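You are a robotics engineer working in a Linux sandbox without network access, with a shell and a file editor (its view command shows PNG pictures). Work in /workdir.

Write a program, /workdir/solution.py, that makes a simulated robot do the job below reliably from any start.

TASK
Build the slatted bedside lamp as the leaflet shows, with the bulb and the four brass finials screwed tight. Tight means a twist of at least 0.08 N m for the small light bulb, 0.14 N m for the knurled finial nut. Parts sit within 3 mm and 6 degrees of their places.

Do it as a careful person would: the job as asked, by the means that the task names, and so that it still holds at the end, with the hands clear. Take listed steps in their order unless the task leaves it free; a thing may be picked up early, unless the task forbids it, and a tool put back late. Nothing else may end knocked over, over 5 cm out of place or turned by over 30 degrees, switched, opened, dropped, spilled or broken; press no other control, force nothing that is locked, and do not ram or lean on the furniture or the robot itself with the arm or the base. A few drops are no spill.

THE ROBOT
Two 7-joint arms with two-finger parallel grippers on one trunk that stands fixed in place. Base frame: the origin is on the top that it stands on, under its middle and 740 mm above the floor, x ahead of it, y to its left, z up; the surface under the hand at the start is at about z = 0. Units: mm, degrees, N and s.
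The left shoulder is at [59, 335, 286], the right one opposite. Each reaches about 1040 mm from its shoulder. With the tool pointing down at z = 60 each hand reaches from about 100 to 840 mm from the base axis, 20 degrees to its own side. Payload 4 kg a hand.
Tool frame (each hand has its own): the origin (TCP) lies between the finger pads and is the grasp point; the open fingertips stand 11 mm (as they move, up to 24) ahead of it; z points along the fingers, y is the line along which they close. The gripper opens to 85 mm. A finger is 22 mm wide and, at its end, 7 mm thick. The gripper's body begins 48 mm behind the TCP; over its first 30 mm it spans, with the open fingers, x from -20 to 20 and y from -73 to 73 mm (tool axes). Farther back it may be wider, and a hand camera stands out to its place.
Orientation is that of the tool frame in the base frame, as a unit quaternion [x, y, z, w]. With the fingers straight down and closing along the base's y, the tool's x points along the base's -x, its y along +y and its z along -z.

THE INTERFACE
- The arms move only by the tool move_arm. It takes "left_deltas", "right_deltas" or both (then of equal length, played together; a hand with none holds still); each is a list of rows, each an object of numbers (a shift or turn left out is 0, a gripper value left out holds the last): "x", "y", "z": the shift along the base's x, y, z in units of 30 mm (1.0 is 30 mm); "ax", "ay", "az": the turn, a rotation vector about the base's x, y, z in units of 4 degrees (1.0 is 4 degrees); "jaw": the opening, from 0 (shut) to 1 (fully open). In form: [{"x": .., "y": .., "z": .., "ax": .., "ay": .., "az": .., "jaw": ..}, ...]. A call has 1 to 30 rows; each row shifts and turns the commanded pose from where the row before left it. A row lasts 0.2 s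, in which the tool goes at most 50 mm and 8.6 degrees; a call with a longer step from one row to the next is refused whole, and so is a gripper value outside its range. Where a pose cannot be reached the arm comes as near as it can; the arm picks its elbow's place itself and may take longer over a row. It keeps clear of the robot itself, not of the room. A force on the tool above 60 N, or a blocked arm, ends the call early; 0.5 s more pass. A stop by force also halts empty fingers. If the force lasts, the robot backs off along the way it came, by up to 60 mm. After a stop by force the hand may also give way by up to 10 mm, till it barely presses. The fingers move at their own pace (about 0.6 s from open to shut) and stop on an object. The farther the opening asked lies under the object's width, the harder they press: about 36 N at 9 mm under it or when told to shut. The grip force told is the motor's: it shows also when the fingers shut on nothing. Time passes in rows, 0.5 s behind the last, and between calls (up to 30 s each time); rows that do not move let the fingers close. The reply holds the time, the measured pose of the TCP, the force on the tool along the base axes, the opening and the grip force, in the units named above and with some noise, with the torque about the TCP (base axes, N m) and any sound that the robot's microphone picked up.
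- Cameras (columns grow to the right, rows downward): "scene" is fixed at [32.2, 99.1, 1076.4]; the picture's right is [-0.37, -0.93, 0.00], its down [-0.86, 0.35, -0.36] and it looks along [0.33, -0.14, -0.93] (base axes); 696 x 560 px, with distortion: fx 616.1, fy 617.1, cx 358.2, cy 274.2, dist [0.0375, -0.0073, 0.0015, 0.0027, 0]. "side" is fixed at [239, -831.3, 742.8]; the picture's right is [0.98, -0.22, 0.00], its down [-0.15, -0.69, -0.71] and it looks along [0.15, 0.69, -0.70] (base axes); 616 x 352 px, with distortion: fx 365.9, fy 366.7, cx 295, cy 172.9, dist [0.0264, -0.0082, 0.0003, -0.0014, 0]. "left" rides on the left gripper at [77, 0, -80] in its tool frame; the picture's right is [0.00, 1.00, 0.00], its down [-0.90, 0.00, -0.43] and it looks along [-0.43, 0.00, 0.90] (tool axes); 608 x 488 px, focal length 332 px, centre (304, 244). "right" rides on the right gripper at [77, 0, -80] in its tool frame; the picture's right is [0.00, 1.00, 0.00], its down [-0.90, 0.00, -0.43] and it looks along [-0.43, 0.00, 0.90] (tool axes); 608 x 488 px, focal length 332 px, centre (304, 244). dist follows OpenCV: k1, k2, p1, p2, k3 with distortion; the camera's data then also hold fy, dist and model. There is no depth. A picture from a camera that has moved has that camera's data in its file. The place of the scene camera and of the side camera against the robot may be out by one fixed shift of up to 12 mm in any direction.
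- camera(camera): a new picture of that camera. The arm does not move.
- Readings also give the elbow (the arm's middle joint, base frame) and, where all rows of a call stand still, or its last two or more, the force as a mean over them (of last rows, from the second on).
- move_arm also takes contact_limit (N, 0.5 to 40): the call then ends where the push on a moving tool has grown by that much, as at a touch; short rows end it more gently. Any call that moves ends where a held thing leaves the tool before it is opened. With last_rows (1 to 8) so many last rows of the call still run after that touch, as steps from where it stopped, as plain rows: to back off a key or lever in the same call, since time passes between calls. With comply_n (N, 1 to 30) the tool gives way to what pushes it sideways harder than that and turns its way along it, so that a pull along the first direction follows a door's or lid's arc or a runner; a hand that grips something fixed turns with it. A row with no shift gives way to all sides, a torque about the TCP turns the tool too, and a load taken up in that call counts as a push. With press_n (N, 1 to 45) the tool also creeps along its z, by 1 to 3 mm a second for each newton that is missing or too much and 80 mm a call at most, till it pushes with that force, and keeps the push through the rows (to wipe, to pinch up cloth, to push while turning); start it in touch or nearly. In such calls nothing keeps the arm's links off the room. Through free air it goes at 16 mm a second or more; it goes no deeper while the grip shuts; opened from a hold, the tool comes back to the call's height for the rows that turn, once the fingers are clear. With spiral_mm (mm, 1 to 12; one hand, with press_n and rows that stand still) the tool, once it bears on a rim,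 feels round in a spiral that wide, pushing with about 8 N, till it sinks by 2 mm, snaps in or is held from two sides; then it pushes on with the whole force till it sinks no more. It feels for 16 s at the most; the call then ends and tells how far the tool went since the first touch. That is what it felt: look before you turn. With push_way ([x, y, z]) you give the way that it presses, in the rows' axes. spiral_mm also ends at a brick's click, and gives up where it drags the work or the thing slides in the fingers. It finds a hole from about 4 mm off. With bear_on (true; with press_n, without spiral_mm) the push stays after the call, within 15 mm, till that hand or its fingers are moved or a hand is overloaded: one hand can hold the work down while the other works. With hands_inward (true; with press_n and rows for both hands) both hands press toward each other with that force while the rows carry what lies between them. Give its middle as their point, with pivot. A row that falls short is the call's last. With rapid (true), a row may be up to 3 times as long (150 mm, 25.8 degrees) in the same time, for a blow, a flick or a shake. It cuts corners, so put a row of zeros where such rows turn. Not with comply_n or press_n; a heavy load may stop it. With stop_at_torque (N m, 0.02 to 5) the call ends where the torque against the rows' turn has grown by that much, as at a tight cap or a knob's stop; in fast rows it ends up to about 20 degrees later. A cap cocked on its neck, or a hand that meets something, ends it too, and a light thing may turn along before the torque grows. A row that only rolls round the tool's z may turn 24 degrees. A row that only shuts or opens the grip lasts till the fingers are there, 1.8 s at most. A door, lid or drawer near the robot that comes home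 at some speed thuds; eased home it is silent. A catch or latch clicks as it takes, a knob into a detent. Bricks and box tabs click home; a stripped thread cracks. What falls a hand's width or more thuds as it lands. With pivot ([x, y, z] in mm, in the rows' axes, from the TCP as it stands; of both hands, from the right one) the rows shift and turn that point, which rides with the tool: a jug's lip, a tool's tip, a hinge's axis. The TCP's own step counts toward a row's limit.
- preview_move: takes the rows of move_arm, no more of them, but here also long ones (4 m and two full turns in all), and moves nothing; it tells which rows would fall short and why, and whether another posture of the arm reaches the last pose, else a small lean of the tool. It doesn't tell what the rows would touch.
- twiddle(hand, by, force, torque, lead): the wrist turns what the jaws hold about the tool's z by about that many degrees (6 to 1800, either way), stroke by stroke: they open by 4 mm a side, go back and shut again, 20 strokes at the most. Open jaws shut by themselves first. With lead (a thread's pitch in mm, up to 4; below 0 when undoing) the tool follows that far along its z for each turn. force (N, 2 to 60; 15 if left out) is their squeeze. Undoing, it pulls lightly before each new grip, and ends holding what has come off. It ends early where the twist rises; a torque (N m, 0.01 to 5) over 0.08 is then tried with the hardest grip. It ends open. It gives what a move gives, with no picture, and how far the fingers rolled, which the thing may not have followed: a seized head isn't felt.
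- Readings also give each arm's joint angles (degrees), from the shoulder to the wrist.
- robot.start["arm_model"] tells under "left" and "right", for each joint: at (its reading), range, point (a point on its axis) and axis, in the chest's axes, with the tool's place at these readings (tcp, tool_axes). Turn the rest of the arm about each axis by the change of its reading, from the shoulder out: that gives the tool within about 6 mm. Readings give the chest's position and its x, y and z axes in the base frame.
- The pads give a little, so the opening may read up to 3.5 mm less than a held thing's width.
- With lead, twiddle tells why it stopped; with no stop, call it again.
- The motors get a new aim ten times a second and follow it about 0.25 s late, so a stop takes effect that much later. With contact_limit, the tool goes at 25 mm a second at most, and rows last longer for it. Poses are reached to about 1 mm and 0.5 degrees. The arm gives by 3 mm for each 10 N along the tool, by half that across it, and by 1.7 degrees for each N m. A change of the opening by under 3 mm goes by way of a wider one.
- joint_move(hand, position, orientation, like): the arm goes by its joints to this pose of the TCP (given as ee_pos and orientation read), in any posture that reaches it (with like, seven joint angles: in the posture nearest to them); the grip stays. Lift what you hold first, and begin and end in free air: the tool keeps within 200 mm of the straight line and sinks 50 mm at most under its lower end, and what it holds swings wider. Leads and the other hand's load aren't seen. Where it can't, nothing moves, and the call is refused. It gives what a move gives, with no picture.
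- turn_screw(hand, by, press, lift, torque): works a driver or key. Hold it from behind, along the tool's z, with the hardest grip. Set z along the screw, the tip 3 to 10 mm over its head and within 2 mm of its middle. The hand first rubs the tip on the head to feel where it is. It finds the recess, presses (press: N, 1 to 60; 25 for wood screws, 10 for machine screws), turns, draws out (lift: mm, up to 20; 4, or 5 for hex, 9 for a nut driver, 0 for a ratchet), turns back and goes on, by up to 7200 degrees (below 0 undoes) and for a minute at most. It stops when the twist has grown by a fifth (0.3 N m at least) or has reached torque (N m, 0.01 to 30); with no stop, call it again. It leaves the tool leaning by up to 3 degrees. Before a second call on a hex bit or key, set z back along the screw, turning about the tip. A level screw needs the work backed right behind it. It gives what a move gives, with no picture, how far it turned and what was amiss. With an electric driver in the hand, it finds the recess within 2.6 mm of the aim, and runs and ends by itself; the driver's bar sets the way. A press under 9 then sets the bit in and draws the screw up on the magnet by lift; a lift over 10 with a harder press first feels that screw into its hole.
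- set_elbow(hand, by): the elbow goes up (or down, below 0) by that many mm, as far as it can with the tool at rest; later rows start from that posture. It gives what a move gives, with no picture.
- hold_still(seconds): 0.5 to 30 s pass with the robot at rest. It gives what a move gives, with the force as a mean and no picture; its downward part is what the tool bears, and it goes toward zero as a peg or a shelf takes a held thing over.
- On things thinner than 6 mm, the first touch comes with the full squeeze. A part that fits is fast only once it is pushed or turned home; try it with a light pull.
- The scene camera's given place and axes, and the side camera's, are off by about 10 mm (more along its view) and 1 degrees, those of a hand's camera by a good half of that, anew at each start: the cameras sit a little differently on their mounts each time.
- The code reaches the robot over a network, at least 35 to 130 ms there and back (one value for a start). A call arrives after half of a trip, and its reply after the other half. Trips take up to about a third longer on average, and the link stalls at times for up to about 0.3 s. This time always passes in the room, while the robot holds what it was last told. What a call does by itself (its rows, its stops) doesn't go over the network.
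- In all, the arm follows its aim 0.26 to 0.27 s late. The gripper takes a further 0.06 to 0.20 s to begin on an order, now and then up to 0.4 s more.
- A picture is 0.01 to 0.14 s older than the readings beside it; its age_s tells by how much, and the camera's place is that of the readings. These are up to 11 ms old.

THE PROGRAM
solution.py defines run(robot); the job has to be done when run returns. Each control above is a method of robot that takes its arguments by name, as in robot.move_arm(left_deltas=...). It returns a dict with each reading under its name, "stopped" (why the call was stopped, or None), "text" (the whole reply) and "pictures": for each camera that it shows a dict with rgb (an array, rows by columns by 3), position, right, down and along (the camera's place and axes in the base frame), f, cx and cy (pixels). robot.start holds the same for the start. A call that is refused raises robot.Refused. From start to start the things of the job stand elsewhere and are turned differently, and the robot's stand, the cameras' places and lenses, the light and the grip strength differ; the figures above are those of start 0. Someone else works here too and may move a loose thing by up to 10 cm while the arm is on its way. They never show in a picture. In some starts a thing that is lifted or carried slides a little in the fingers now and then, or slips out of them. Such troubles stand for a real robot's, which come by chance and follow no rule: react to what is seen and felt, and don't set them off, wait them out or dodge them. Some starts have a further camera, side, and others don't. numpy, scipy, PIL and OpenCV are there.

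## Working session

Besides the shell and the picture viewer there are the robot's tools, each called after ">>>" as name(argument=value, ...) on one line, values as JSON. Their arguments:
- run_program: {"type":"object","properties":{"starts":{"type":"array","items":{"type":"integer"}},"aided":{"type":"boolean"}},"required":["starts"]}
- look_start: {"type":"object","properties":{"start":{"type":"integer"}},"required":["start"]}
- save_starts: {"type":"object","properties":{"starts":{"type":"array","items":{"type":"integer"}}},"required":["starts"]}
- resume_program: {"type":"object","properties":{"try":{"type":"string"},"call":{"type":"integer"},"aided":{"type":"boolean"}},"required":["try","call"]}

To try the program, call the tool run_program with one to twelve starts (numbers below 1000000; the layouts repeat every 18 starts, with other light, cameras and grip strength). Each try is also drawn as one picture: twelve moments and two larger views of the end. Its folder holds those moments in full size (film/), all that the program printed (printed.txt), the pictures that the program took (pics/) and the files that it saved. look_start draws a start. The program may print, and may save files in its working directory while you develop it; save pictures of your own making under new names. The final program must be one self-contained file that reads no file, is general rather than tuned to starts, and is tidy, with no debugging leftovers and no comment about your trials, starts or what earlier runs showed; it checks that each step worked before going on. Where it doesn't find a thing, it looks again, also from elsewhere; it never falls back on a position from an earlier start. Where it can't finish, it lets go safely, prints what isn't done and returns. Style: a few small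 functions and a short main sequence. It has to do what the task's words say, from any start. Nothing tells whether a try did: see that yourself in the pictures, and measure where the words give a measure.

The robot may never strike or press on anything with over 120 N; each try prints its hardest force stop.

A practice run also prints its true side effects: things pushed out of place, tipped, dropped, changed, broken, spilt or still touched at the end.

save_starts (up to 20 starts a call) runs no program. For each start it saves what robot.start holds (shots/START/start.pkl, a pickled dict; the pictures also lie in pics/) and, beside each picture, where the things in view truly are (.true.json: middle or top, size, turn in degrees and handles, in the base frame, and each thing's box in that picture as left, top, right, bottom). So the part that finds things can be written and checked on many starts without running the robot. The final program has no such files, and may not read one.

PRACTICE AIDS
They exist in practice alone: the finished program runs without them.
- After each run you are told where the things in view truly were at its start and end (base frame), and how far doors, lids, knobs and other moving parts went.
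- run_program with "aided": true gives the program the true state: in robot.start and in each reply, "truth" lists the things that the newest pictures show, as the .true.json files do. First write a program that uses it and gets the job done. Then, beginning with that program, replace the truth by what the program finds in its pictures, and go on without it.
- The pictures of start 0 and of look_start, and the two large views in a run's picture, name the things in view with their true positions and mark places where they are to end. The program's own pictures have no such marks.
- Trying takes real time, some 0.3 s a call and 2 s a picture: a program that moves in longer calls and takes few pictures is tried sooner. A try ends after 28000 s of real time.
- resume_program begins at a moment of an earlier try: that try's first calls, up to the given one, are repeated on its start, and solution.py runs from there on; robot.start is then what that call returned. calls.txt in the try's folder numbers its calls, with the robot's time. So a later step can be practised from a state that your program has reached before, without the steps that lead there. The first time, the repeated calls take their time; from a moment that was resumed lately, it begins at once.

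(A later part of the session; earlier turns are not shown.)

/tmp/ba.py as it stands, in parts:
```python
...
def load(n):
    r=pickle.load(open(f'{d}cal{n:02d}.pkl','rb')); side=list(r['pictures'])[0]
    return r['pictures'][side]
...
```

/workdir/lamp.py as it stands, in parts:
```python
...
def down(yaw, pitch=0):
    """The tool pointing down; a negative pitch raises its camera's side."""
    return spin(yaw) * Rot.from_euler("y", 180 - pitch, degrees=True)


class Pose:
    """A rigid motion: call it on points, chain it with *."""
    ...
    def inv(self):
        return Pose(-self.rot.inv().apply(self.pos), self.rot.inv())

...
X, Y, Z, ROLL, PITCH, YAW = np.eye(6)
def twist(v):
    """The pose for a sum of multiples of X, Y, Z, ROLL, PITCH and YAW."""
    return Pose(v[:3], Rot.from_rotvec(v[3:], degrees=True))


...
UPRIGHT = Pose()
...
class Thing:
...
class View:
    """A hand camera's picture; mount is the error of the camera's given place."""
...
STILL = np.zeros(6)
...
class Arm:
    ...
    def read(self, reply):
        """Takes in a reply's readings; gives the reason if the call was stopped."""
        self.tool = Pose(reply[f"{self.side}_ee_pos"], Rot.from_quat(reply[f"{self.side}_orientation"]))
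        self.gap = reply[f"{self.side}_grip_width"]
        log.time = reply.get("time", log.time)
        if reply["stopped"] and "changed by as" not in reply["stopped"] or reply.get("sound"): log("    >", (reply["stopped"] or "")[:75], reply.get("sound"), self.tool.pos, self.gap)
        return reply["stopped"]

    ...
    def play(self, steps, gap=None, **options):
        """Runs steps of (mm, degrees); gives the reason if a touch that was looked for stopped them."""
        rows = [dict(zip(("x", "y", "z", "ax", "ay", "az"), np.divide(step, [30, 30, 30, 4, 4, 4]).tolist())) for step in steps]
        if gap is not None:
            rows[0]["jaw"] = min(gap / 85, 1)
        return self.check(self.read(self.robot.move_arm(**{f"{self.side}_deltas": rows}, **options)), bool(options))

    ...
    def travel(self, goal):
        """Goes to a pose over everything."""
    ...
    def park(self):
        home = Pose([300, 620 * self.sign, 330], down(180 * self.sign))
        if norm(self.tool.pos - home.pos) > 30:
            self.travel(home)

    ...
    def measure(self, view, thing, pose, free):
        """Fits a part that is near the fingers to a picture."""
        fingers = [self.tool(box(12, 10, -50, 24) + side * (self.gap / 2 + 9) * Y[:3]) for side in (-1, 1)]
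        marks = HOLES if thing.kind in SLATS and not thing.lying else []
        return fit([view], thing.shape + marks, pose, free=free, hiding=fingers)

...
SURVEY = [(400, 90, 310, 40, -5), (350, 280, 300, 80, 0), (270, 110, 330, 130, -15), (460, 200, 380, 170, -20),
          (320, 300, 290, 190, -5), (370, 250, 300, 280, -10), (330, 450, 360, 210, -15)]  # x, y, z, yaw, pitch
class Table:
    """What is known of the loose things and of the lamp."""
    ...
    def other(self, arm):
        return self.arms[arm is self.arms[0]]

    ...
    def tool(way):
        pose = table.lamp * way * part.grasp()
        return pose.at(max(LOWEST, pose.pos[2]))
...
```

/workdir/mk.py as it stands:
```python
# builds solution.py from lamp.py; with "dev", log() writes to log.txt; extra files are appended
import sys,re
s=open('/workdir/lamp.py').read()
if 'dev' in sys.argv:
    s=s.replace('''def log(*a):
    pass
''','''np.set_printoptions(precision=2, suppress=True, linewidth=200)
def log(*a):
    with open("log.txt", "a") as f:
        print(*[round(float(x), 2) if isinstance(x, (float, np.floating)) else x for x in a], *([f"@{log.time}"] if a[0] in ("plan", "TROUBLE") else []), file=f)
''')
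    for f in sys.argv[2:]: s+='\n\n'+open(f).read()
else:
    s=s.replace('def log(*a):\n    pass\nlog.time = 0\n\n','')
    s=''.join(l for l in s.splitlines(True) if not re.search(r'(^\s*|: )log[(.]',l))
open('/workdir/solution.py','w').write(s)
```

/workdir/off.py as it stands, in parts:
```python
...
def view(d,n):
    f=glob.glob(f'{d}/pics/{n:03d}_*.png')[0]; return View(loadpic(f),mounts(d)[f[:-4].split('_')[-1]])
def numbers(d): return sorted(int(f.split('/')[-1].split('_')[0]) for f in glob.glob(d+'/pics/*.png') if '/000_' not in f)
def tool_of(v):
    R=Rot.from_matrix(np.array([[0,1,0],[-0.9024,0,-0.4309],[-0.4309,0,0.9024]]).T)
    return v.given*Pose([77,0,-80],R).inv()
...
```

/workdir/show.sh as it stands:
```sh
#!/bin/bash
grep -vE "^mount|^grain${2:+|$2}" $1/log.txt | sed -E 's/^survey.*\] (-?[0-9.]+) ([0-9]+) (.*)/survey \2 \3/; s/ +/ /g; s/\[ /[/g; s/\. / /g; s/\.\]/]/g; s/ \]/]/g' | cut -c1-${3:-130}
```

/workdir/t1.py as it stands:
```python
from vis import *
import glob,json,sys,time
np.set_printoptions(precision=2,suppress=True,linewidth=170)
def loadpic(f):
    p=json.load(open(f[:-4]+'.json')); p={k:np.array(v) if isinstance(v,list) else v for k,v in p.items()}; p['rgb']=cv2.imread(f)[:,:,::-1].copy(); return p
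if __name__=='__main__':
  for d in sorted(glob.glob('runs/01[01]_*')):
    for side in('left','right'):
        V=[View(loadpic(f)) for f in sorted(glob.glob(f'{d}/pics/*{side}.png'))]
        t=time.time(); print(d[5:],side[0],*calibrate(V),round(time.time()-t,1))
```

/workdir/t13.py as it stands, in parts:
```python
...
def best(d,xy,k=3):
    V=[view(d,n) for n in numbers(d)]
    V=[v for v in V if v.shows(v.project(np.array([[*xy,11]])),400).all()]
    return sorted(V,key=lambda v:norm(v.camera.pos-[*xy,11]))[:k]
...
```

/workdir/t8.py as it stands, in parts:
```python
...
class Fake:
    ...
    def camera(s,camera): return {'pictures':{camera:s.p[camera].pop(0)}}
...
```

```bash
cd /workdir && ./show.sh runs/030_start210 "seen|  at |lower|twiddle|pressed" 140
```

```text
survey 17 []
plan bulb [513 -149] right -160 True 9 [0 0 53] 0 48.81 @77.0
 held 44.0 [-0.12 0.81] 0.0 0.75
 lamp [267.9 -139.81] 89.9 0.95
 slide 44.0 [0 0 0.24] [0 0 0] 0.53
 lined [0.68 0.91] [0.34 -0.11 -0.24] 59.05
 in [0.88 1.02] -180
 > the twist at the wrist rose to the torque asked for None [267 -140 94.3] 63.8
 lamp [266.94 -139.69] 89.31 0.92
 check 1 [-0.13 0.04 -0.81] 1.0
plan sleeve [571 -387] right -191 True 9 [0 0 100] 0 269.67 @229.1
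 held 57.8 [0.47 1.25] 0.0 0.85
 lamp [266.53 -139.69] 89.33 0.89
 slide 57.8 [-0 0 -0.12] [0 0 0] 0.64
 lined [0.25 0.88] [0.2 -0.08 0.21] 39.18
 > stopped in row 3 (right hand): it sank and bears again, or is held from two None [266.4 -138.7 130.5] 57.8
 spiral 29.59
 in [0.47 0.58] -181
 lamp [266.65 -139.77] 89.31 0.87
 check 1 [0.86 0.06 -0.49] 1.0
plan walnut [329 -29] right -184 False 92 [50 -0 30] 0 14.33 @282.0
 held 16.0 [0.16 0.29] -0.39 0.93
 aside [510 -30 0] 90.0 36.49
 slide 16.0 [0 0 -0.68] [0 0 0] 0.94
plan walnut [509 -30] right -90 True 10 [0 0 30] 0 27.51 @317.4
 held 16.0 [-0.18 0.23] 0.14 0.93
 lamp [266.73 -140.02] 89.22 0.85
 slide 16.0 [-0 0 0.25] [0 0 0] 0.96
 lined [0.04 0.39] [-0 -0 -0.19] 153.45
 lamp [266.78 -140.14] 89.33 0.72
 check 1 [-4.66 10.31 99.19] 0.7
plan walnut [288 34] left -176 True 9 [0 0 30] 0 25.78 @367.1
 held 15.8 [-0.04 0.15] -0.06 0.98
 lamp [267.49 -139.63] 89.36 0.72
 slide 15.8 [-0 0 0.37] [0 0 0] 0.38
 lined [-0.97 0.41] [0.06 0.18 0.23] 152.67
 lamp [268.05 -139.53] 89.3 0.63
 check 1 [-0.79 0.05 -0.02] 0.95
plan maple [375 -299] right -166 True 7 [0 0 30] 0 45.08 @432.9
 held 16.0 [0.21 0.51] -0.03 0.98
 lamp [267.05 -140.03] 89.21 0.78
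 slide 16.0 [0 -0 -0.46] [0 0 0] 0.93
 lined [0.52 -1.15] [0.13 0.2 0.04] 153.14
 lamp [266.81 -140.28] 89.38 0.69
 check 1 [0.28 0.06 -1.13] 0.93
plan maple [203 -400] right -191 False 91 [34 0 30] 15 120.44 @488.8
 held 16.1 [-0.14 0.38] -0.37 0.99
 aside [330 -450 0] 45.0 67.73
 slide 16.1 [-0 0 0.74] [0 0 0] 0.56
plan maple [330 -444] right -135 True 8 [0 0 30] 0 97.41 @527.3
 held 16.1 [0.27 0.19] -0.17 0.94
 lamp [266.71 -139.63] 89.51 0.76
 slide 16.1 [-0 -0 -2.36] [0 0 0] 0.97
 lined [-0.82 -0.62] [0.19 -0.1 0.42] 153.05
 lamp [266.68 -140.22] 89.64 0.72
 check 1 [-0.37 0.02 -1.22] 0.89
plan walnut [300 98] left -185 True 17 [-10 0 30] 0 15.19 @589.0
 held 16.2 [0.11 0.08] -0.15 0.99
 lamp [267.65 -139.95] 89.66 0.74
 slide 16.2 [0 0 0.67] [0 0 0] 0.47
 lined [1.22 -0.03] [-0.23 -0.02 0.15] 152.78
 lamp [267.76 -139.75] 89.64 0.62
 check 1 [0.08 3.65 19.29] 0.78
plan walnut [216 141] right -177 True 10 [0 0 30] 0 36.87 @648.4
 held 15.8 [-0.23 0.81] 0.13 0.98
 lamp [267.1 -140.75] 89.67 0.8
 slide 15.8 [-0 0 -0.07] [0 0 0] 0.83
 lined [0.87 0.53] [0.12 -0.1 -0.21] 152.63
 lamp [266.29 -140.6] 89.67 0.61
 check 1 [-1.11 -0.39 0.93] 0.85
plan maple [572 -288] right -181 True 9 [0 0 30] 0 63.03 @709.6
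 held 16.1 [-0.11 0.56] 0.08 0.94
 lamp [265.98 -140.06] 89.6 0.71
 slide 16.1 [0 -0 0.15] [0 0 0] 0.99
 lined [0.43 0.76] [0 0.12 -0.03] 154.05
 lamp [265.4 -140.79] 89.0 0.58
 check 1 [-0.35 0.86 -0.22] 0.9
plan maple [408 -581] right -180 True 9 [0 0 30] 0 190.44 @756.9
 held 15.8 [0.23 0.42] 0.23 0.95
 lamp [265.59 -140.82] 89.07 0.68
 slide 15.8 [0 0 -0.33] [0 0 0] 0.92
 lined [-0.46 -0.12] [-0 -0.11 -0.01] 153.37
 lamp [265.7 -140.78] 88.79 0.58
 check 1 [0.47 -0.09 -0.88] 0.88
plan walnut [257 210] right -193 True 11 [0 0 30] 0 77.57 @816.9
 held 15.6 [0.11 0.69] 0.12 0.99
 lamp [265.97 -141.51] 88.98 0.73
 slide 15.6 [-0 0 -2.58] [0 0 0] 0.49
 lined [0.34 0.36] [0.08 -0.08 0.11] 153.12
 lamp [265.57 -141.5] 88.97 0.49
 check 1 [1.11 0.21 -1.41] 0.95
plan walnut [399 316] left -141 True 8 [0 0 30] 0 100.28 @875.2
 held 16.1 [0.07 0.79] -0.06 0.98
 lamp [266.77 -140.49] 88.85 0.61
 slide 16.1 [-0.72 0 2.61] [0 4.05 -0] 0.34
 lined [-0.01 -0.67] [-0.21 -0.37 0.11] 165.5
 lamp [267.23 -140.31] 88.7 0.65
 slide 16.1 [0 0 1.27] [0 0 0] 0.26
 lined [-0.49 -1.47] [0.11 0.12 -0.07] 164.4
 lamp [266.7 -140.15] 88.57 0.7
 slide 16.1 [0 0 2.35] [0 0 0] 0.31
 lined [-0.25 -0.88] [0.11 -0.2 -0.48] 163.8
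TROUBLE the walnut does not go into its place @1067.9
 aside [210 30 0] 45.0 35.73
 slide 16.1 [0 0 -0.5] [0 0 0] 0.28
survey 6 []
 inspect walnut [211 25 11] 4 False [211 25 11] 0 0.9
plan walnut [211 25] right -135 True 8 [0 0 30] 0 34.49 @1200.9
 held 15.9 [0.09 0.55] 0.02 0.96
 lamp [266.14 -140.81] 88.49 0.71
 slide 15.9 [0 0 -0.23] [0 0 0] 0.46
 lined [-1.67 0.61] [-0.02 0.39 -0.22] 152.78
 lamp [264.41 -141.99] 87.43 0.61
 check 1 [0.82 -0.32 -1.41] 0.92
plan nut [408 -105] right -219 True 20 [0 0 28] 0 12.32 @1266.1
 held 21.1 [0.05 0.91] 0.0 0.7
TROUBLE a part slipped out of the fingers @1289.0
 > stopped in row 1 (right hand): the held thing left the tool; the commanded None [300.1 619.8 329.8] 85.3
TROUBLE stopped in row 1 (right hand): the held thing left the tool; the commanded pose is now the measured one @1289.8
survey 5 []
 inspect nut [358 -113 13] 6 False [355 -114 10] 106 0.8
plan nut [415 -153] right -150 True 8 [0 0 28] 0 25.03 @1420.0
 held 22.0 [0.24 0.33] 0.0 0.72
 lamp [264.77 -141.76] 87.5 0.69
 slide 22.0 [-0 0 -0.62] [0 0 0] 0.96
 lined [-0.19 -0.86] [-0.02 -0.02 0.24] 153.78
 > stopped in row 3 (right hand): it sank and bears again, or is held from two None [211.5 -82.3 172.9] 22.0
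 spiral 144.99
 in [-0.17 -0.01] -93
 > the twist at the wrist rose to the torque asked for None [211.1 -81.9 166.8] 33.4
 lamp [263.76 -140.31] 87.39 0.6
 check 1 [2.83 2.46 -8.03] 0.81
plan nut [447 1] left -220 True 9 [0 0 28] 0 64.48 @1670.9
 held 21.5 [-0.05 -0.61] 0.0 0.65
 lamp [265.07 -140.45] 87.32 0.6
 slide 21.5 [-0 0 1.12] [0 0 0] 0.57
 lined [-0.48 0.06] [0.05 -0.13 0.04] 153.72
 > stopped in row 3 (left hand): it sank and bears again, or is held from two None [205.4 -195.2 172.7] 21.5
 spiral 146.62
 in [-0.94 -0.16] 87
 > the twist at the wrist rose to the torque asked for None [205.3 -193.3 167.2] 32.5
 lamp [264.38 -140.93] 87.0 0.63
 check 1 [-0.52 3.7 -12.95] 0.97
plan nut [424 155] left -211 True 8 [0 0 28] 0 77.35 @1910.8
 held 21.6 [0.23 -0.15] 0.0 0.55
 lamp [264.26 -141] 86.97 0.72
 slide 21.6 [0 0 -0.03] [0 0 0] 0.74
 lined [-0.81 -0.22] [-0.18 -0.18 -0.46] 152.97
 in [-1.45 0.55] 87
 > the twist at the wrist rose to the torque asked for None [317.6 -200.3 167.5] 32.3
 lamp [265.34 -141.63] 87.08 0.67
 check 1 [-0.85 -2.24 -8.44] 1.0
TROUBLE no suitable part is in sight and in reach @2141.9
survey 2 []
 inspect nut [357 -114 13] 6 False [356 -117 22] 46 0.48
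 check 6 [0.85 -1.08 -0.54] 0.1
 search nut [301 -147 13]0.00 [356 -120 7]0.51 [309 -111 13]0.00 [471 -339 13]0.00 [262 -102 13]0.00 [324 -89 13]0.00
 inspect nut [356 -120 7] 6 False [357 -120 18] 128 0.46
TROUBLE no suitable part is in sight and in reach @2377.0
survey 2 []
 inspect nut [357 -119 13] 6 False [357 -119 18] 128 0.46
 check 6 [-0.83 -1.18 -0.52] 0.12
 search nut [301 -142 13]0.00 [352 -117 13]0.00 [471 -340 13]0.00
TROUBLE no suitable part is in sight and in reach @2558.9
survey 2 []
 inspect nut [357 -119 13] 6 False [357 -116 19] 128 0.48
 check 6 [-0.22 0.12 4] 0.1
 search nut [294 -140 13]0.00 [358 -116 15]0.47 [472 -340 13]0.00 [233 -114 13]0.00
 inspect nut [358 -116 15] 6 False [355 -123 19] 111 0.5
TROUBLE no suitable part is in sight and in reach @2802.2
survey 2 []
 inspect nut [357 -116 13] 6 False [356 -116 22] 81 0.46
 check 6 [0.33 0.13 3.57] 0.12
 search nut [300 -148 13]0.00 [352 -115 13]0.00 [309 -111 13]0.00 [263 -102 13]0.00 [471 -340 13]0.00 [324 -89 13]0.00
TROUBLE no suitable part is in sight and in reach @2983.9
survey 2 []
 inspect nut [358 -119 13] 6 False [355 -123 19] 115 0.46
 check 6 [-0.02 -1.14 -1.47] 0.11
 search nut [301 -141 13]0.00 [356 -124 11]0.57 [471 -339 13]0.00
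 inspect nut [356 -124 11] 6 False [356 -122 21] 84 0.47
TROUBLE no suitable part is in sight and in reach @3227.6
survey 2 []
 inspect nut [357 -119 13] 6 False [355 -123 19] 116 0.46
 check 6 [0.67 -0.31 2.03] 0.1
 search nut [294 -138 13]0.00 [358 -118 13]0.52 [229 -113 13]0.00 [241 -104 13]0.00
 inspect nut [358 -118 13] 6 False [355 -123 20] 108 0.47
TROUBLE no suitable part is in sight and in reach @3469.1
```

```bash
cd /workdir && ./show.sh runs/030_start211 "seen|  at |lower|twiddle|pressed|lamp |check 1|held|rose to|lined|sank" 120; echo; ./show.sh runs/030_start202 "seen|  at |lower|twiddle|pressed|lamp |check 1|held|rose to|lined|sank" 120; ls runs/030_start210/pics | wc -l; sed -n 1,3p runs/030_start210/calls.txt
```

```text
survey 17 []
plan bulb [538 -58] right -167 True 10 [0 0 53] 0 25.78 @80.9
 slide 43.2 [0 0 0.19] [0 0 0] 0.71
 in [0.02 0.2] -161
plan sleeve [562 -345] right -186 True 9 [0 0 100] 0 226.1 @231.8
 slide 56.7 [0 0 -0.49] [0 0 0] 0.77
 in [0.48 0.47] -161
plan walnut [178 -16] left -248 True 8 [0 0 30] 0 37.24 @280.5
 slide 15.9 [-0 0 0.5] [0 0 0] 0.8
plan walnut [239 143] left -182 True 8 [0 0 30] 0 45.84 @337.0
 slide 15.8 [-0.79 0 -8.48] [0 2.88 -0] 0.45
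plan maple [336 -243] right -132 True 8 [0 0 30] 0 64.48 @388.3
TROUBLE a part slipped out of the fingers @414.4
survey 12 ['maple']
 check 5 [0.75 -0.62 3.52] 0.16
 search maple [340 -248 8]0.76 [463 97 11]0.20 [440 65 8]0.00
 inspect maple [340 -248 8] 5 True [341 -248 8] 0 0.78
plan mapleL [341 -248] right -131 True 108 [0 0 30] 0 68.59 @605.1
TROUBLE a part slipped out of the fingers @628.5
survey 13 []
 inspect maple [400 -302 11] 5 False [400 -301 11] 0 0.97
plan maple [400 -301] right -118 True 9 [0 0 30] 0 43.94 @753.9
 slide 16.1 [0 0 0.57] [0 0 0] 0.92
plan maple [575 -177] right -222 True 10 [0 0 30] 0 61.51 @813.3
 slide 16.1 [0 0 -0.51] [0 0 0] 0.7
plan walnut [515 133] left 71 True 11 [0 0 30] 0 31.51 @866.0
 slide 16.0 [-2.08 0 3.7] [0 10.31 0] 0.57
 slide 16.2 [-1.66 0 -2.09] [-0 5.88 0] 0.58
plan walnut [325 236] left -173 True 8 [0 0 30] 0 36.87 @977.0
 slide 16.0 [0.88 -0 -11.61] [-0 1.47 -0] 0.24
plan maple [171 -223] left -99 True 13 [0 0 30] 0 38.59 @1029.0
 slide 16.0 [-2.36 -0 5.22] [0 11.92 -0] 0.3
plan maple [236 -423] right -137 False 92 [-34 0 30] 15 104.38 @1085.4
 aside [330 -450 0] 45.0 147.67
TROUBLE a part slipped out of the fingers @1118.2
survey 7 ['maple']
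 check 5 [0.69 0.08 0.37] 0.1
 search maple [258 -391 8]0.78
 inspect maple [258 -391 8] 3 True [259 -389 8] 0 0.81
plan mapleL [259 -389] right -222 False 182 [4 0 30] 15 137.08 @1279.4
 aside [330 -450 0] 45.0 148.92
 slide 22.1 [0 -0 5.57] [-0 -0 -0] 0.28
 inspect maple [330 -449 8] 4 True [330 -449 8] 0 0.76
plan mapleL [330 -449] right -135 True 108 [0 0 30] 0 184.92 @1347.8
 slide 22.2 [0 0 -2.22] [0 0 0] 0.71
 taken 16.1 [0.17 -0.49 0.2]
 aside [450 150 0] -225.0 43.94
 slide 16.1 [-0 -0 -0.51] [0 0 0] 0.25
 inspect maple [450 150 11] 6 False [449 149 11] 0 0.9
plan maple [449 149] left -225 True 9 [0 0 30] 0 45.84 @1458.7
 slide 16.1 [0 0 7.75] [0 0 0] 0.28
plan walnut [401 302] left -199 True 8 [0 0 30] 0 48.71 @1525.4
 slide 16.0 [0 0 -0.24] [0 0 0] 0.4
plan walnut [427 397] left -169 True 8 [0 0 30] 0 85.95 @1576.2
 slide 16.0 [0 0 -4.78] [0 0 0] 0.27
plan nut [346 161] left -212 True 7 [0 0 27] 0 45.08 @1643.4
 slide 21.9 [0 0 -1.18] [0 0 0] 0.86
 in [-0.09 0.01] -254
plan nut [468 235] left -201 True 8 [0 0 27] 0 45.84 @1865.7
 slide 21.7 [0 0 -1.53] [0 0 0] 0.64
 in [0.23 0.14] -254
plan nut [218 240] right -110 True 10 [0 0 28] 0 65.62 @2090.6
 slide 21.6 [-0 -0 1.27] [0 0 0] 0.52
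 spiral 147.07
 in [-0.61 2.15] -165
plan nut [286 326] left -177 False 82 [5 0 30] 15 151.85 @2340.7
 aside [300 270 0] 90.0 110.81
 slide 21.8 [-0 0 -0.86] [0 0 0] 0.54
plan nut [300 270] right -105 True 10 [0 0 28] 0 130.17 @2385.1
 slide 21.6 [0 -0 0.48] [0 0 0] 0.62
 in [-0.93 0.65] -165

survey 17 []
plan bulb [468 -375] right -182 True 8 [0 0 53] 0 159.03 @78.6
 slide 43.4 [0 -0 0.28] [0 0 0] 0.59
 in [0.01 -0.47] -96
plan sleeve [651 -139] right -241 True 11 [0 0 100] 0 35.62 @226.4
 slide 56.8 [0 -0 -0.37] [0 0 0] 0.35
 in [-0.73 -1.08] -97
plan walnut [339 52] left -198 True 11 [0 0 30] 0 18.43 @278.8
 slide 16.2 [-0 0 -4.46] [0 0 0] 0.39
plan walnut [512 -46] left -253 True 10 [0 0 30] 0 25.78 @337.8
 slide 15.9 [0 0 -2.18] [0 0 0] 0.87
plan maple [245 -227] left -176 True 11 [0 0 30] 0 28.27 @391.3
 slide 16.1 [0 0 0.09] [0 0 0] 0.86
plan maple [338 -278] right -172 True 7 [0 0 30] 0 71.46 @444.4
 slide 16.3 [0 0 -0.13] [0 0 0] 0.99
plan walnut [352 142] left -194 True 8 [0 0 30] 0 42.97 @496.7
 slide 16.1 [-0 0 -0.18] [0 0 0] 0.49
plan walnut [133 119] right -163 True 13 [-10 0 30] 0 45.08 @556.5
 slide 15.9 [0 0 1.11] [0 0 0] 0.8
plan maple [261 -367] right -206 False 82 [4 0 30] 15 136.76 @632.1
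 aside [360 -360 0] 90.0 74.49
 slide 15.9 [0 -0 0.2] [0 0 0] 0.73
plan maple [359 -359] right 90 True 9 [0 0 30] 0 70.97 @668.8
 slide 16.0 [0 0 -0.29] [0 0 0] 0.89
plan maple [652 -234] right -191 True 10 [0 0 30] 0 108.87 @725.3
 slide 16.0 [0 0 -0.29] [0 0 0] 0.97
plan walnut [316 228] left -185 True 7 [0 0 30] 0 91.68 @771.2
 slide 15.9 [0 0 -0.23] [0 0 0] 0.44
plan walnut [372 348] left -195 True 8 [0 0 30] 0 106.7 @823.6
 slide 16.0 [0 -0 0.02] [0 0 0] 0.54
plan nut [183 -124] left -230 True 9 [0 0 28] 0 24.65 @871.7
 slide 22.3 [-0 0 -0.05] [0 0 0] 0.88
 spiral 145.55
 in [0.08 1.25] 82
plan nut [456 76] left -211 True 9 [0 0 28] 0 29.51 @1101.2
 slide 21.1 [0 0 -0.41] [0 0 0] 0.83
 spiral 145.2
 in [-0.56 2.18] 83
plan nut [485 143] left -203 True 9 [0 0 27] 0 34.38 @1336.5
 slide 22.1 [-0 0 -1.17] [0 0 0] 0.74
 spiral 143.94
 in [-2.18 -2] 82
plan nut [439 221] left -198 True 8 [0 0 28] 0 71.62 @1588.2
TROUBLE a part slipped out of the fingers @1608.9
survey 2 []
 inspect nut [405 98 13] 6 False [405 102 11] 87 0.86
plan nutLT [405 102] right -112 False 176 [0 -0 31] 6 77.35 @1751.8
 aside [390 90 0] 0.0 48.71
 slide 21.5 [0 -0 -0.24] [0 0 0] 0.93
 inspect nut [391 89 11] 6 False [391 90 11] 90 0.85
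plan nutLT [391 90] left -181 False 176 [0 -0 31] 7 58.54 @1859.2
 aside [390 90 0] 0.0 48.71
TROUBLE a part slipped out of the fingers @1892.2
survey 2 []
 inspect nut [537 12 13] 4 False [539 13 11] 91 0.86
plan nutLT [539 13] right 6 False 185 [-0 -1 32] 12 25.41 @2027.4
 aside [510 30 0] 90.0 42.97
 slide 21.5 [0 0 -1.15] [0 0 0] 0.38
 inspect nut [511 32 11] 5 False [510 30 14] 24 0.68
plan nutT [510 30] left -188 False 85 [-5 -0 29] 9 35.24 @2146.2
 aside [510 0 0] -90.0 37.24
 slide 22.4 [0 0 -1.38] [0 0 0] 0.36
 inspect nut [510 -1 13] 4 False [507 -1 11] 85 0.88
plan nutLT [507 -1] right -172 False 185 [5 0 31] 11 28.65 @2232.0
 aside [510 0 0] 90.0 39.84
 slide 21.9 [0 0 -0.74] [0 0 0] 0.93
 inspect nut [509 3 11] 4 False [510 -2 7] 96 0.52
plan nutLT [510 -2] right -89 False 185 [-5 0 33] 9 27.51 @2335.9
plan nut [511 -2] right -131 True 10 [0 0 28] 0 28.65 @2361.2
 slide 23.7 [0 0 2.32] [0 0 0] 0.53
 spiral 150.51
 in [8.76 4.82] -96
 slide 23.7 [-0 -0 -0.87] [0 0 0] 0.57
 spiral 145.34
 in [7.5 -7.53] -97
 > the grip shut on nothing None [429.9 -44.4 163.8] 0.0
 > the jaws are shut, and hold nothing None [429.9 -44.4 163.8] 0.0
 > the jaws are shut, and hold nothing None [429.9 -44.4 163.8] 0.0
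 > the jaws are shut, and hold nothing None [429.9 -44.4 163.8] 0.0
 > the jaws are shut, and hold nothing None [429.9 -44.4 163.8] 0.0
 > the jaws are shut, and hold nothing None [429.9 -44.4 163.8] 0.0
TROUBLE the nut does not screw home @2472.6
survey 2 []
 inspect nut [682 -318 13] 2 False [681 -320 12] 45 0.77
plan nutT [681 -320] right 87 False 101 [-6 -6 31] 30 145.74 @2589.3
 aside [540 -360 0] 45.0 47.57
 slide 20.6 [-0 0 1.65] [0 0 0] 0.48
 inspect nut [542 -360 13] 5 False [543 -363 9] 137 0.73
plan nutLT [543 -363] right 89 False 200 [-12 0 28] 18 38.97 @2691.1
 aside [540 -360 0] 90.0 41.84
 slide 21.1 [-0 0 1.06] [0 0 0] 0.42
 inspect nut [539 -356 11] 5 False [540 -356 11] 91 0.9
plan nutLT [540 -356] right -270 False 176 [-0 -0 30] 6 33.62 @2794.2
 aside [540 -360 0] 90.0 38.97
 slide 21.6 [-0 0 0.08] [0 0 0] 0.97
 inspect nut [543 -356 11] 5 False [542 -356 11] 90 0.86
plan nutLT [542 -356] right 89 False 172 [0 0 28] 1 34.86 @2875.6
 aside [540 -360 0] 90.0 36.11
 slide 21.3 [-0 0 0.26] [0 0 0] 1.0
 inspect nut [539 -357 11] 5 False [541 -358 10] 89 0.91
plan nutLT [541 -358] right -269 False 177 [0 -0 31] 7 36.49 @2956.3
 aside [540 -360 0] 90.0 36.11
 slide 21.6 [-0 0 0.96] [0 0 0] 0.99
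 inspect nut [540 -358 11] 5 False [539 -358 10] 91 0.89
plan nutLT [539 -358] right -270 False 173 [-0 0 29] 2 36.49 @3037.8
 aside [540 -360 0] 90.0 36.11
 slide 21.1 [-0 0 0.14] [0 0 0] 0.97
 inspect nut [538 -357 11] 5 False [539 -357 10] 91 0.84
plan nutLT [539 -357] right -269 False 178 [-0 -0 31] 7 32.38 @3120.0
 aside [540 -360 0] 90.0 36.11
 slide 21.9 [0 0 0.88] [0 0 0] 0.99
 inspect nut [542 -355 11] 5 False [542 -355 10] 90 0.85
plan nutLT [542 -355] right -269 False 178 [-0 0 31] 7 34.86 @3201.0
 aside [540 -360 0] 90.0 36.11
 slide 21.7 [0 -0 0.4] [0 0 0] 1.0
 inspect nut [542 -358 11] 5 False [544 -358 11] 90 0.91
TROUBLE could not take up a nut @3282.0
survey 2 []
 inspect nut [544 -362 13] 5 False [543 -358 10] 89 0.87
plan nutLT [543 -358] right 90 False 173 [0 0 29] 3 41.84 @3406.2
 aside [540 -360 0] 90.0 38.97
 slide 21.5 [0 -0 -0.2] [0 0 0] 1.0
 inspect nut [540 -355 11] 5 False [542 -355 10] 90 0.87
plan nutLT [542 -355] right 89 False 173 [0 0 29] 3 37.73 @3490.7
 aside [540 -360 0] 90.0 38.97
 slide 21.4 [-0 0 -0.37] [0 0 0] 1.0
 inspect nut [539 -358 11] 5 False [541 -358 11] 89 0.83
plan nutT [541 -358] right -90 False 130 [-21 -5 19] 29 34.86 @3572.2
 aside [540 -450 0] 45.0 122.06
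 slide 21.1 [-0 0 1.14] [0 0 0] 0.99
 inspect nut [542 -450 13] 5 False [541 -450 13] 0 0.94
plan nut [541 -450] right -196 True 9 [0 0 28] 0 114.81 @3659.5
 slide 21.6 [0 0 0.21] [0 0 0] 0.53
 spiral 145.5
 in [-1.99 -1.29] -97
658
1 5.5 s joint_move
2 6.3 s move_arm
3 8.6 s joint_move
```

```bash
cd /workdir && cat off.py; grep -n "camera" runs/030_start210/calls.txt | awk '$2>870 && $2<1100'; ls runs/030_start210/pics | sed -n 1,6p; awk '/plan walnut \[399/,/TROUBLE/' runs/030_start210/log.txt | cut -c1-150 | head -40
```

```text
import re,json,glob,lamp
from lamp import *
from t1 import loadpic
np.set_printoptions(precision=2,suppress=True,linewidth=200)
def mounts(d):
    L=[l for l in open(d+'/log.txt') if l.startswith('mount')]
    return {s:np.array([float(x) for x in re.findall(r'-?\d+\.\d*',l)[:6]]) for s,l in zip(('left','right'),L)}
def view(d,n):
    f=glob.glob(f'{d}/pics/{n:03d}_*.png')[0]; return View(loadpic(f),mounts(d)[f[:-4].split('_')[-1]])
def numbers(d): return sorted(int(f.split('/')[-1].split('_')[0]) for f in glob.glob(d+'/pics/*.png') if '/000_' not in f)
def tool_of(v):
    R=Rot.from_matrix(np.array([[0,1,0],[-0.9024,0,-0.4309],[-0.4309,0,0.9024]]).T)
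    return v.given*Pose([77,0,-80],R).inv()
def draw(v,solids,half=70,k=3,hiding=()):
    c=v.project(np.vstack(solids)).mean(0).astype(int); im=cv2.copyMakeBorder(v.rgb.clip(0,255).astype(np.uint8)[...,::-1].copy(),200,200,200,200,0)
    im=cv2.resize(im[200+c[1]-half:200+c[1]+half,200+c[0]-half:200+c[0]+half],None,fx=k,fy=k,interpolation=cv2.INTER_CUBIC)
    for u in v.project(outline(v,solids,hiding)[0]): cv2.circle(im,tuple(int(x) for x in (u-c+half+0.5)*k),1,(0,0,255),-1)
    return im
524:524 875.3 s camera
530:530 889.1 s camera
533:533 893.8 s camera
540:540 899.6 s camera
546:546 910.9 s camera
580:580 964.4 s camera
612:612 1018.4 s camera
650:650 1080.9 s camera
659:659 1093.6 s camera
662:662 1096.3 s camera
000_left.json
000_left.png
000_right.json
000_right.png
000_scene.json
000_scene.png
plan walnut [399. 316.] left -141 True 8 [ 0.  0. 30.] 0 100.28 @875.2
  seen True [ 0.11 -0.32] -0.22 0.96
  seen False [-0.17  0.1 ] -0.03 0.99
  at [0.52 0.26 1.1 ]
  held 16.1 [0.07 0.79] -0.06 0.98
  lamp [ 266.77 -140.49] 88.85 0.61
  slide 16.1 [-0.72  0.    2.61] [ 0.    4.05 -0.  ] 0.34
  lined [-0.01 -0.67] [-0.21 -0.37  0.11] 165.5
  lower 130 164.8
  lower 130 164.8
  lower 130 164.5
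  lower 130 164.4
  lower 130 150.7
  lower 130 132.2
  lower 114.0 131.8
  lower 130 132.2
  lower 130 132.1
  lower 130 132.1
  lamp [ 267.23 -140.31] 88.7 0.65
  slide 16.1 [0.   0.   1.27] [0. 0. 0.] 0.26
  lined [-0.49 -1.47] [ 0.11  0.12 -0.07] 164.4
  lower 130 164.4
  lower 130 150.4
  lower 130 149.5
  lower 130 136.8
  lower 130 132.0
  lower 114.0 131.8
  lower 114.0 131.7
  lower 114.0 131.6
  lower 114.0 131.3
  lower 114.0 130.8
  lamp [ 266.7  -140.15] 88.57 0.7
  slide 16.1 [0.   0.   2.35] [0. 0. 0.] 0.31
  lined [-0.25 -0.88] [ 0.11 -0.2  -0.48] 163.8
  lower 130 163.8
  lower 130 163.6
  lower 130 149.7
  lower 130 148.3
  lower 130 131.4
  lower 114.0 131.1
```

```bash
cd /workdir && cat > t30.py <<'E'
from off import *
d='runs/030_start210'
cams=[l.split() for l in open(d+'/calls.txt') if 'camera' in l]
N=numbers(d); print(len(cams),len(N),N[:5])
idx={int(c[0]):n for c,n in zip(cams,N)}
ims=[view(d,idx[c]).rgb.clip(0,255).astype(np.uint8)[...,::-1] for c in (540,546,580,612)]
print([idx[c] for c in (540,546,580,612)])
cv2.imwrite('v/a30.png',np.vstack([np.hstack(ims[:2]),np.hstack(ims[2:])]))
E
python t30.py
```

```text
325 325 [6, 10, 14, 17, 21]
[585, 591, 626, 659]
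```

View /workdir/v/a30.png

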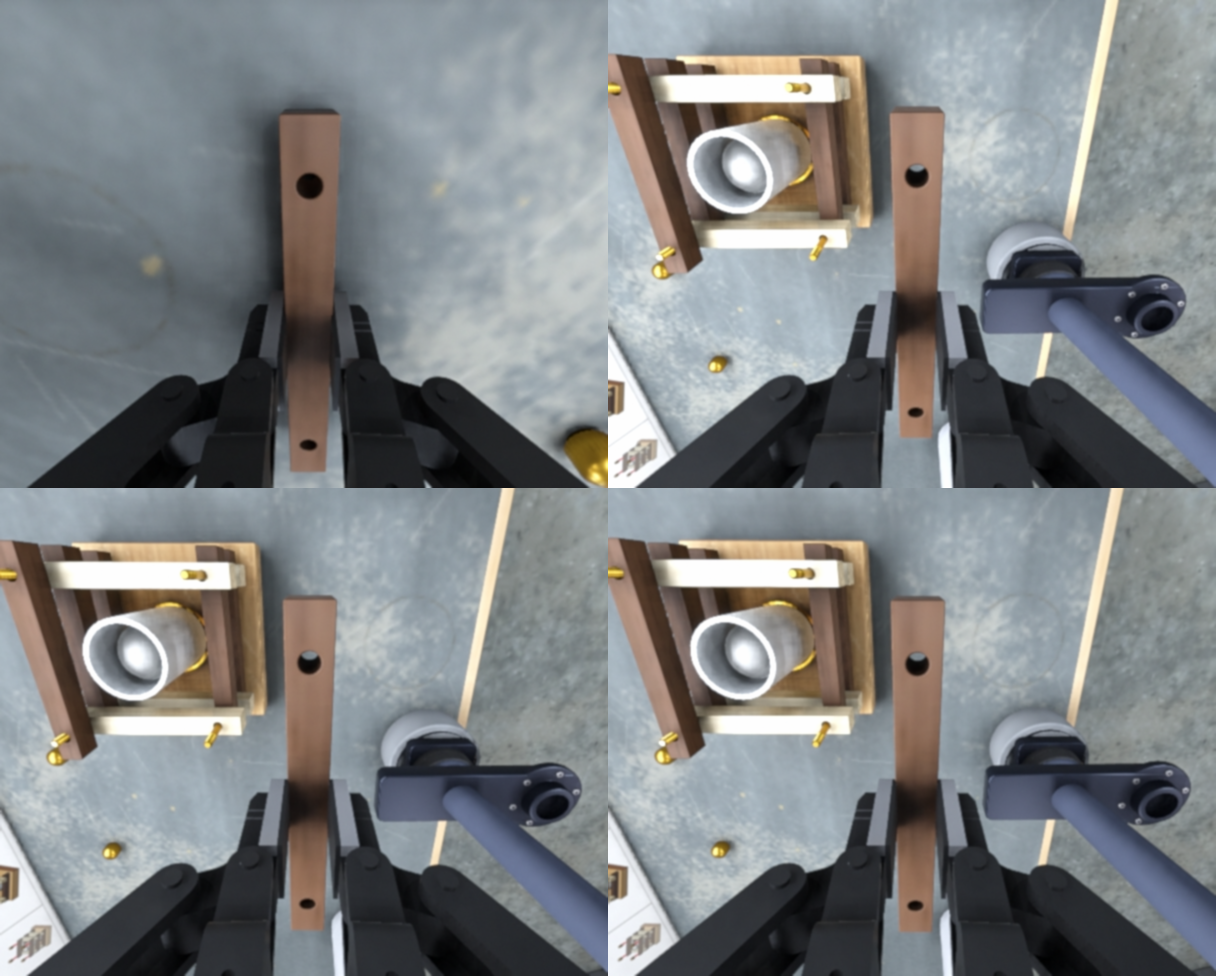

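```bash
cd /workdir && cat > t31.py <<'E'
from off import *
import pickle,sys,types
out=[]
def arm_of(v,gap):
    a=Arm.__new__(Arm); a.tool=tool_of(v); a.gap=gap; return a
for d in sorted(glob.glob('runs/030_*')+glob.glob('runs/028_*')):
    N=numbers(d); meta={}
    for n in N:
        f=glob.glob(f'{d}/pics/{n:03d}_*.json')[0]; j=json.load(open(f)); meta[n]=j
    z=lambda n: tool_of(types.SimpleNamespace(given=Pose(meta[n]['position'],Rot.from_matrix(np.column_stack([meta[n][k] for k in('right','down','along')])))))
    for a,b in zip(N,N[1:]):
        ta,tb=z(a),z(b)
        if 27<ta.pos[2]<33 and ta.tilt<1.5 and 270<tb.pos[2]<290:
            v=view(d,a); arm=arm_of(v,16); best=(0,)
            for off in (0,-10,10):
                p,s=arm.measure(v,Thing('walnut',UPRIGHT),(arm.tool*Pose([off,0,0])).flat,(X,Y,YAW))
                if s>best[0]: best=(s,p)
            if best[0]>0.8: out.append((d,a,b,(arm.tool.inv()*best[1]).pos,(arm.tool.inv()*best[1]).rot.as_quat()))
    print(d,len(out),flush=True)
pickle.dump(out,open('v/slides.pkl','wb'))
E
head -c 600 runs/030_start210/pics/585_left.json; time python t31.py
```

```text
{"position": [459.8, 364.1, 108.2], "right": [0.6258, -0.78, -0.0023], "down": [-0.7037, -0.5659, 0.4296], "along": [-0.3363, -0.2672, -0.9031], "f": 332.2, "cx": 304.0, "cy": 244.0, "age_s": 0.05}runs/028_start200 10
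runs/028_start201 21
runs/028_start202 21
runs/028_start203 30
runs/028_start204 40
runs/028_start205 47
runs/028_start206 57
runs/028_start207 67
runs/028_start208 76
runs/028_start209 86
runs/028_start210 96
runs/028_start211 100
runs/030_start202 110
runs/030_start210 121
runs/030_start211 125
real	0m16.130s
user	0m14.381s
sys	0m0.879s
```

```bash
cd /workdir && sed -i 's/27<ta.pos\[2\]<33 and ta.tilt<1.5 and 270<tb.pos\[2\]<290/18<ta.pos[2]<42 and ta.tilt<3.5 and 265<tb.pos[2]<295/; s/for off in (0,-10,10):/for off,dy in itertools.product((0,-5,5,-10,10),(0,-4,4)):/; s/Pose(\[off,0,0\])/Pose([off,dy,0])/' t31.py && time python t31.py | tail -4
cat > t32.py <<'E'
from off import *
import pickle,sys,time
D=pickle.load(open('v/slides.pkl','rb'))
slat=Thing('walnut',UPRIGHT)
def arm_of(v,gap):
    a=Arm.__new__(Arm); a.tool=tool_of(v); a.gap=gap; return a
for d,a,b,p,q in D:
    v=view(d,b); arm=arm_of(v,16); pose=arm.tool*Pose(p,Rot.from_quat(q))
    p0,s0=arm.measure(v,slat,pose,(Z,))
    if s0>0.8 and abs((pose.inv()*p0).pos[2])<2: continue
    fits=[]; t=time.time()
    lever=np.radians(14); axes=np.array([Z,PITCH-lever*X,X])
    for z,pi in itertools.product((0,-4,-8,-12),range(-24,25,3)):
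        f,s=arm.measure(v,slat,pose*twist(np.array([z,pi,0])@axes),axes); fits.append((s,f))
    s,f=max(fits,key=lambda f:f[0]); r=pose.inv()*f
    print(d[5:],b,'z-only %.2f %.1f'%(s0,(pose.inv()*p0).pos[2]),'| %.2f'%s,r([0,0,14])-[0,0,14],r.rot.as_rotvec(degrees=True)[1].round(1),sum(x[0]>s-0.03 for x in fits),'%.1fs'%(time.time()-t),flush=True)
E
python t32.py
```

```text
runs/028_start211 106
runs/030_start202 116
runs/030_start210 127
runs/030_start211 137
028_start201 371 z-only 0.23 0.4 | 0.93 [-0.16  0.   -8.98] 0.2 20 1.0s
028_start201 407 z-only 0.94 -6.8 | 0.94 [-0.31 -0.   -6.7 ] -0.2 30 1.3s
028_start201 549 z-only 0.95 -2.3 | 0.95 [ 0.02 -0.   -2.37] -0.1 17 1.3s
028_start208 206 z-only 0.97 -2.3 | 0.98 [-0.06  0.   -2.08] 0.3 19 1.3s
028_start208 531 z-only 0.62 -0.5 | 0.90 [ 0.25 -0.   -3.37] 2.0 9 1.2s
028_start210 375 z-only 0.80 0.1 | 0.96 [-0.91  0.    0.8 ] 0.1 15 1.8s
028_start211 161 z-only 0.97 -2.2 | 0.98 [ 0.07 -0.   -2.15] 0.1 13 1.3s
028_start211 322 z-only 0.28 0.8 | 0.98 [ -0.05  -0.   -13.75] 1.1 28 1.2s
030_start202 166 z-only 0.93 -4.4 | 0.94 [ 0.07  0.   -4.62] -0.1 32 1.4s
030_start202 204 z-only 0.96 -2.1 | 0.97 [ 0.01 -0.   -2.05] 0.1 18 1.2s
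030_start210 342 z-only 0.99 -2.3 | 1.00 [-0.06  0.   -2.29] -0.0 29 1.2s
030_start210 548 z-only 0.91 -2.7 | 0.99 [ 0.68  0.   -3.86] -0.8 1 1.1s
030_start210 591 z-only 0.11 -0.9 | 0.98 [  0.27   0.   -14.78] 1.4 13 1.2s
030_start211 941 z-only 1.00 -2.4 | 1.00 [-0.14 -0.   -2.47] -0.2 15 1.0s
030_start211 1021 z-only 0.95 -4.6 | 0.98 [ 0.07  0.   -4.91] -0.3 4 1.5s
real	0m47.877s
user	0m46.618s
sys	0m0.861s
```

```bash
cd /workdir && cat > probe.py <<'E'
def run(robot):
    table = Table(robot)
    for arm in table.arms:
        table.other(arm).park()
        for i, (x, y, z, yaw, pitch) in enumerate(SURVEY):
            arm.travel(Pose([x, y * arm.sign, z], down(yaw * arm.sign, pitch)))
            t0 = arm.tool
            arm.play([STILL]); t1 = arm.tool
            r = robot.camera(camera=arm.side); arm.read(r); t2 = arm.tool
            g = View(r["pictures"][arm.side], np.zeros(6)).given
            arm.play([STILL]); t3 = arm.tool
            f = lambda a, b: np.r_[(a.inv() * b).pos, (a.inv() * b).rot.as_rotvec(degrees=True)]
            log(arm.side, f(t0, t3), f(t1, t3), f(t2, t3), f(t2, g))
E
python mk.py dev probe.py
```

```text
(no output)
```

>>> run_program(starts=[211])

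```text
start 211: the program crashed; ended at 12 s after 5 calls; force stops 0; side effects: none; picture: runs/031_start211/film.png
truly, at the start (base frame, mm): lamp base middle [359.0, -43.0, 75.0], turned -71.0 degrees; frosted sleeve middle [562.0, -346.0, 52.0], turned -24.0 degrees; walnut slat middle [429.0, 397.0, 11.0], turned 11.0 degrees; walnut slat middle [402.0, 302.0, 11.0], turned -19.0 degrees; maple slat middle [236.0, -424.0, 11.0], turned -137.0 degrees; maple slat middle [171.0, -224.0, 11.0], turned 81.0 degrees; walnut slat middle [516.0, 133.0, 11.0], turned -109.0 degrees; walnut slat middle [326.0, 236.0, 11.0], turned -173.0 degrees; maple slat middle [575.0, -178.0, 11.0], turned -42.0 degrees; maple slat middle [336.0, -244.0, 11.0], turned -132.0 degrees; walnut slat middle [240.0, 143.0, 11.0], turned -2.0 degrees; walnut slat middle [178.0, -17.0, 11.0], turned 112.0 degrees; small light bulb middle [538.0, -58.0, 39.0], turned -64.0 degrees; knurled finial nut middle [470.0, 236.0, 11.0], turned 168.0 degrees; knurled finial nut middle [219.0, 240.0, 11.0], turned -159.0 degrees; knurled finial nut middle [286.0, 325.0, 11.0], turned -41.0 degrees
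truly, at the end (base frame, mm): lamp base middle [359.0, -43.0, 75.0], turned -71.0 degrees; frosted sleeve middle [562.0, -346.0, 52.0], turned -24.0 degrees; walnut slat middle [429.0, 397.0, 11.0], turned 11.0 degrees; walnut slat middle [402.0, 302.0, 11.0], turned -19.0 degrees; maple slat middle [236.0, -424.0, 11.0], turned -137.0 degrees; maple slat middle [171.0, -224.0, 11.0], turned 81.0 degrees; walnut slat middle [516.0, 133.0, 11.0], turned -109.0 degrees; walnut slat middle [326.0, 236.0, 11.0], turned -173.0 degrees; maple slat middle [575.0, -178.0, 11.0], turned -42.0 degrees; maple slat middle [336.0, -244.0, 11.0], turned -132.0 degrees; walnut slat middle [240.0, 143.0, 11.0], turned -2.0 degrees; walnut slat middle [178.0, -17.0, 11.0], turned 112.0 degrees; small light bulb middle [538.0, -58.0, 39.0], turned -64.0 degrees; knurled finial nut middle [470.0, 236.0, 11.0], turned 168.0 degrees; knurled finial nut middle [219.0, 240.0, 11.0], turned -159.0 degrees; knurled finial nut middle [286.0, 325.0, 11.0], turned -41.0 degrees
Traceback (most recent call last):
  File "solution.py", line 1222, in run
    r = robot.camera(camera=arm.side); arm.read(r); t2 = arm.tool
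                                       ~~~~~~~~^^^
  File "solution.py", line 539, in read
    self.tool = Pose(reply[f"{self.side}_ee_pos"], Rot.from_quat(reply[f"{self.side}_orientation"]))
                     ~~~~~^^^^^^^^^^^^^^^^^^^^^^^
KeyError: 'left_ee_pos'
```

```bash
cd /workdir && sed -E 's/ +/ /g' runs/031_start211/log.txt
```

```text
sed: can't read runs/031_start211/log.txt: No such file or directory
```

```bash
cd /workdir && cat > probe.py <<'E'
def run(robot):
    table = Table(robot)
    f = lambda a, b: np.r_[(a.inv() * b).pos, (a.inv() * b).rot.as_rotvec(degrees=True)]
    for arm in table.arms:
        eye = arm.tool.inv() * View(robot.start["pictures"][arm.side], np.zeros(6)).given
        table.other(arm).park()
        for i, (x, y, z, yaw, pitch) in enumerate(SURVEY):
            arm.travel(Pose([x, y * arm.sign, z], down(yaw * arm.sign, pitch)))
            t0 = arm.tool
            arm.play([STILL]); t1 = arm.tool
            g = View(robot.camera(camera=arm.side)["pictures"][arm.side], np.zeros(6)).given * eye.inv()
            arm.play([STILL]); t3 = arm.tool
            g2 = View(robot.camera(camera=arm.side)["pictures"][arm.side], np.zeros(6)).given * eye.inv()
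            log(arm.side, f(t0, t3), f(t1, t3), f(g, t3), f(g2, t3))
E
python mk.py dev probe.py
```

```text
(no output)
```

>>> run_program(starts=[211])

```text
start 211: the program ran to its end; ended at 91 s after 73 calls; force stops 0; side effects: none; picture: runs/032_start211/film.png
truly, at the start (base frame, mm): lamp base middle [359.0, -43.0, 75.0], turned -71.0 degrees; frosted sleeve middle [562.0, -346.0, 52.0], turned -24.0 degrees; walnut slat middle [429.0, 397.0, 11.0], turned 11.0 degrees; walnut slat middle [402.0, 302.0, 11.0], turned -19.0 degrees; maple slat middle [236.0, -424.0, 11.0], turned -137.0 degrees; maple slat middle [171.0, -224.0, 11.0], turned 81.0 degrees; walnut slat middle [516.0, 133.0, 11.0], turned -109.0 degrees; walnut slat middle [326.0, 236.0, 11.0], turned -173.0 degrees; maple slat middle [575.0, -178.0, 11.0], turned -42.0 degrees; maple slat middle [336.0, -244.0, 11.0], turned -132.0 degrees; walnut slat middle [240.0, 143.0, 11.0], turned -2.0 degrees; walnut slat middle [178.0, -17.0, 11.0], turned 112.0 degrees; small light bulb middle [538.0, -58.0, 39.0], turned -64.0 degrees; knurled finial nut middle [470.0, 236.0, 11.0], turned 168.0 degrees; knurled finial nut middle [219.0, 240.0, 11.0], turned -159.0 degrees; knurled finial nut middle [286.0, 325.0, 11.0], turned -41.0 degrees
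truly, at the end (base frame, mm): lamp base middle [359.0, -43.0, 75.0], turned -71.0 degrees; frosted sleeve middle [562.0, -346.0, 52.0], turned -24.0 degrees; walnut slat middle [429.0, 397.0, 11.0], turned 11.0 degrees; walnut slat middle [402.0, 302.0, 11.0], turned -19.0 degrees; maple slat middle [236.0, -424.0, 11.0], turned -137.0 degrees; maple slat middle [171.0, -224.0, 11.0], turned 81.0 degrees; walnut slat middle [516.0, 133.0, 11.0], turned -109.0 degrees; walnut slat middle [326.0, 236.0, 11.0], turned -173.0 degrees; maple slat middle [575.0, -178.0, 11.0], turned -42.0 degrees; maple slat middle [336.0, -244.0, 11.0], turned -132.0 degrees; walnut slat middle [240.0, 143.0, 11.0], turned -2.0 degrees; walnut slat middle [178.0, -17.0, 11.0], turned 112.0 degrees; small light bulb middle [538.0, -58.0, 39.0], turned -64.0 degrees; knurled finial nut middle [470.0, 236.0, 11.0], turned 168.0 degrees; knurled finial nut middle [219.0, 240.0, 11.0], turned -159.0 degrees; knurled finial nut middle [286.0, 325.0, 11.0], turned -41.0 degrees
```

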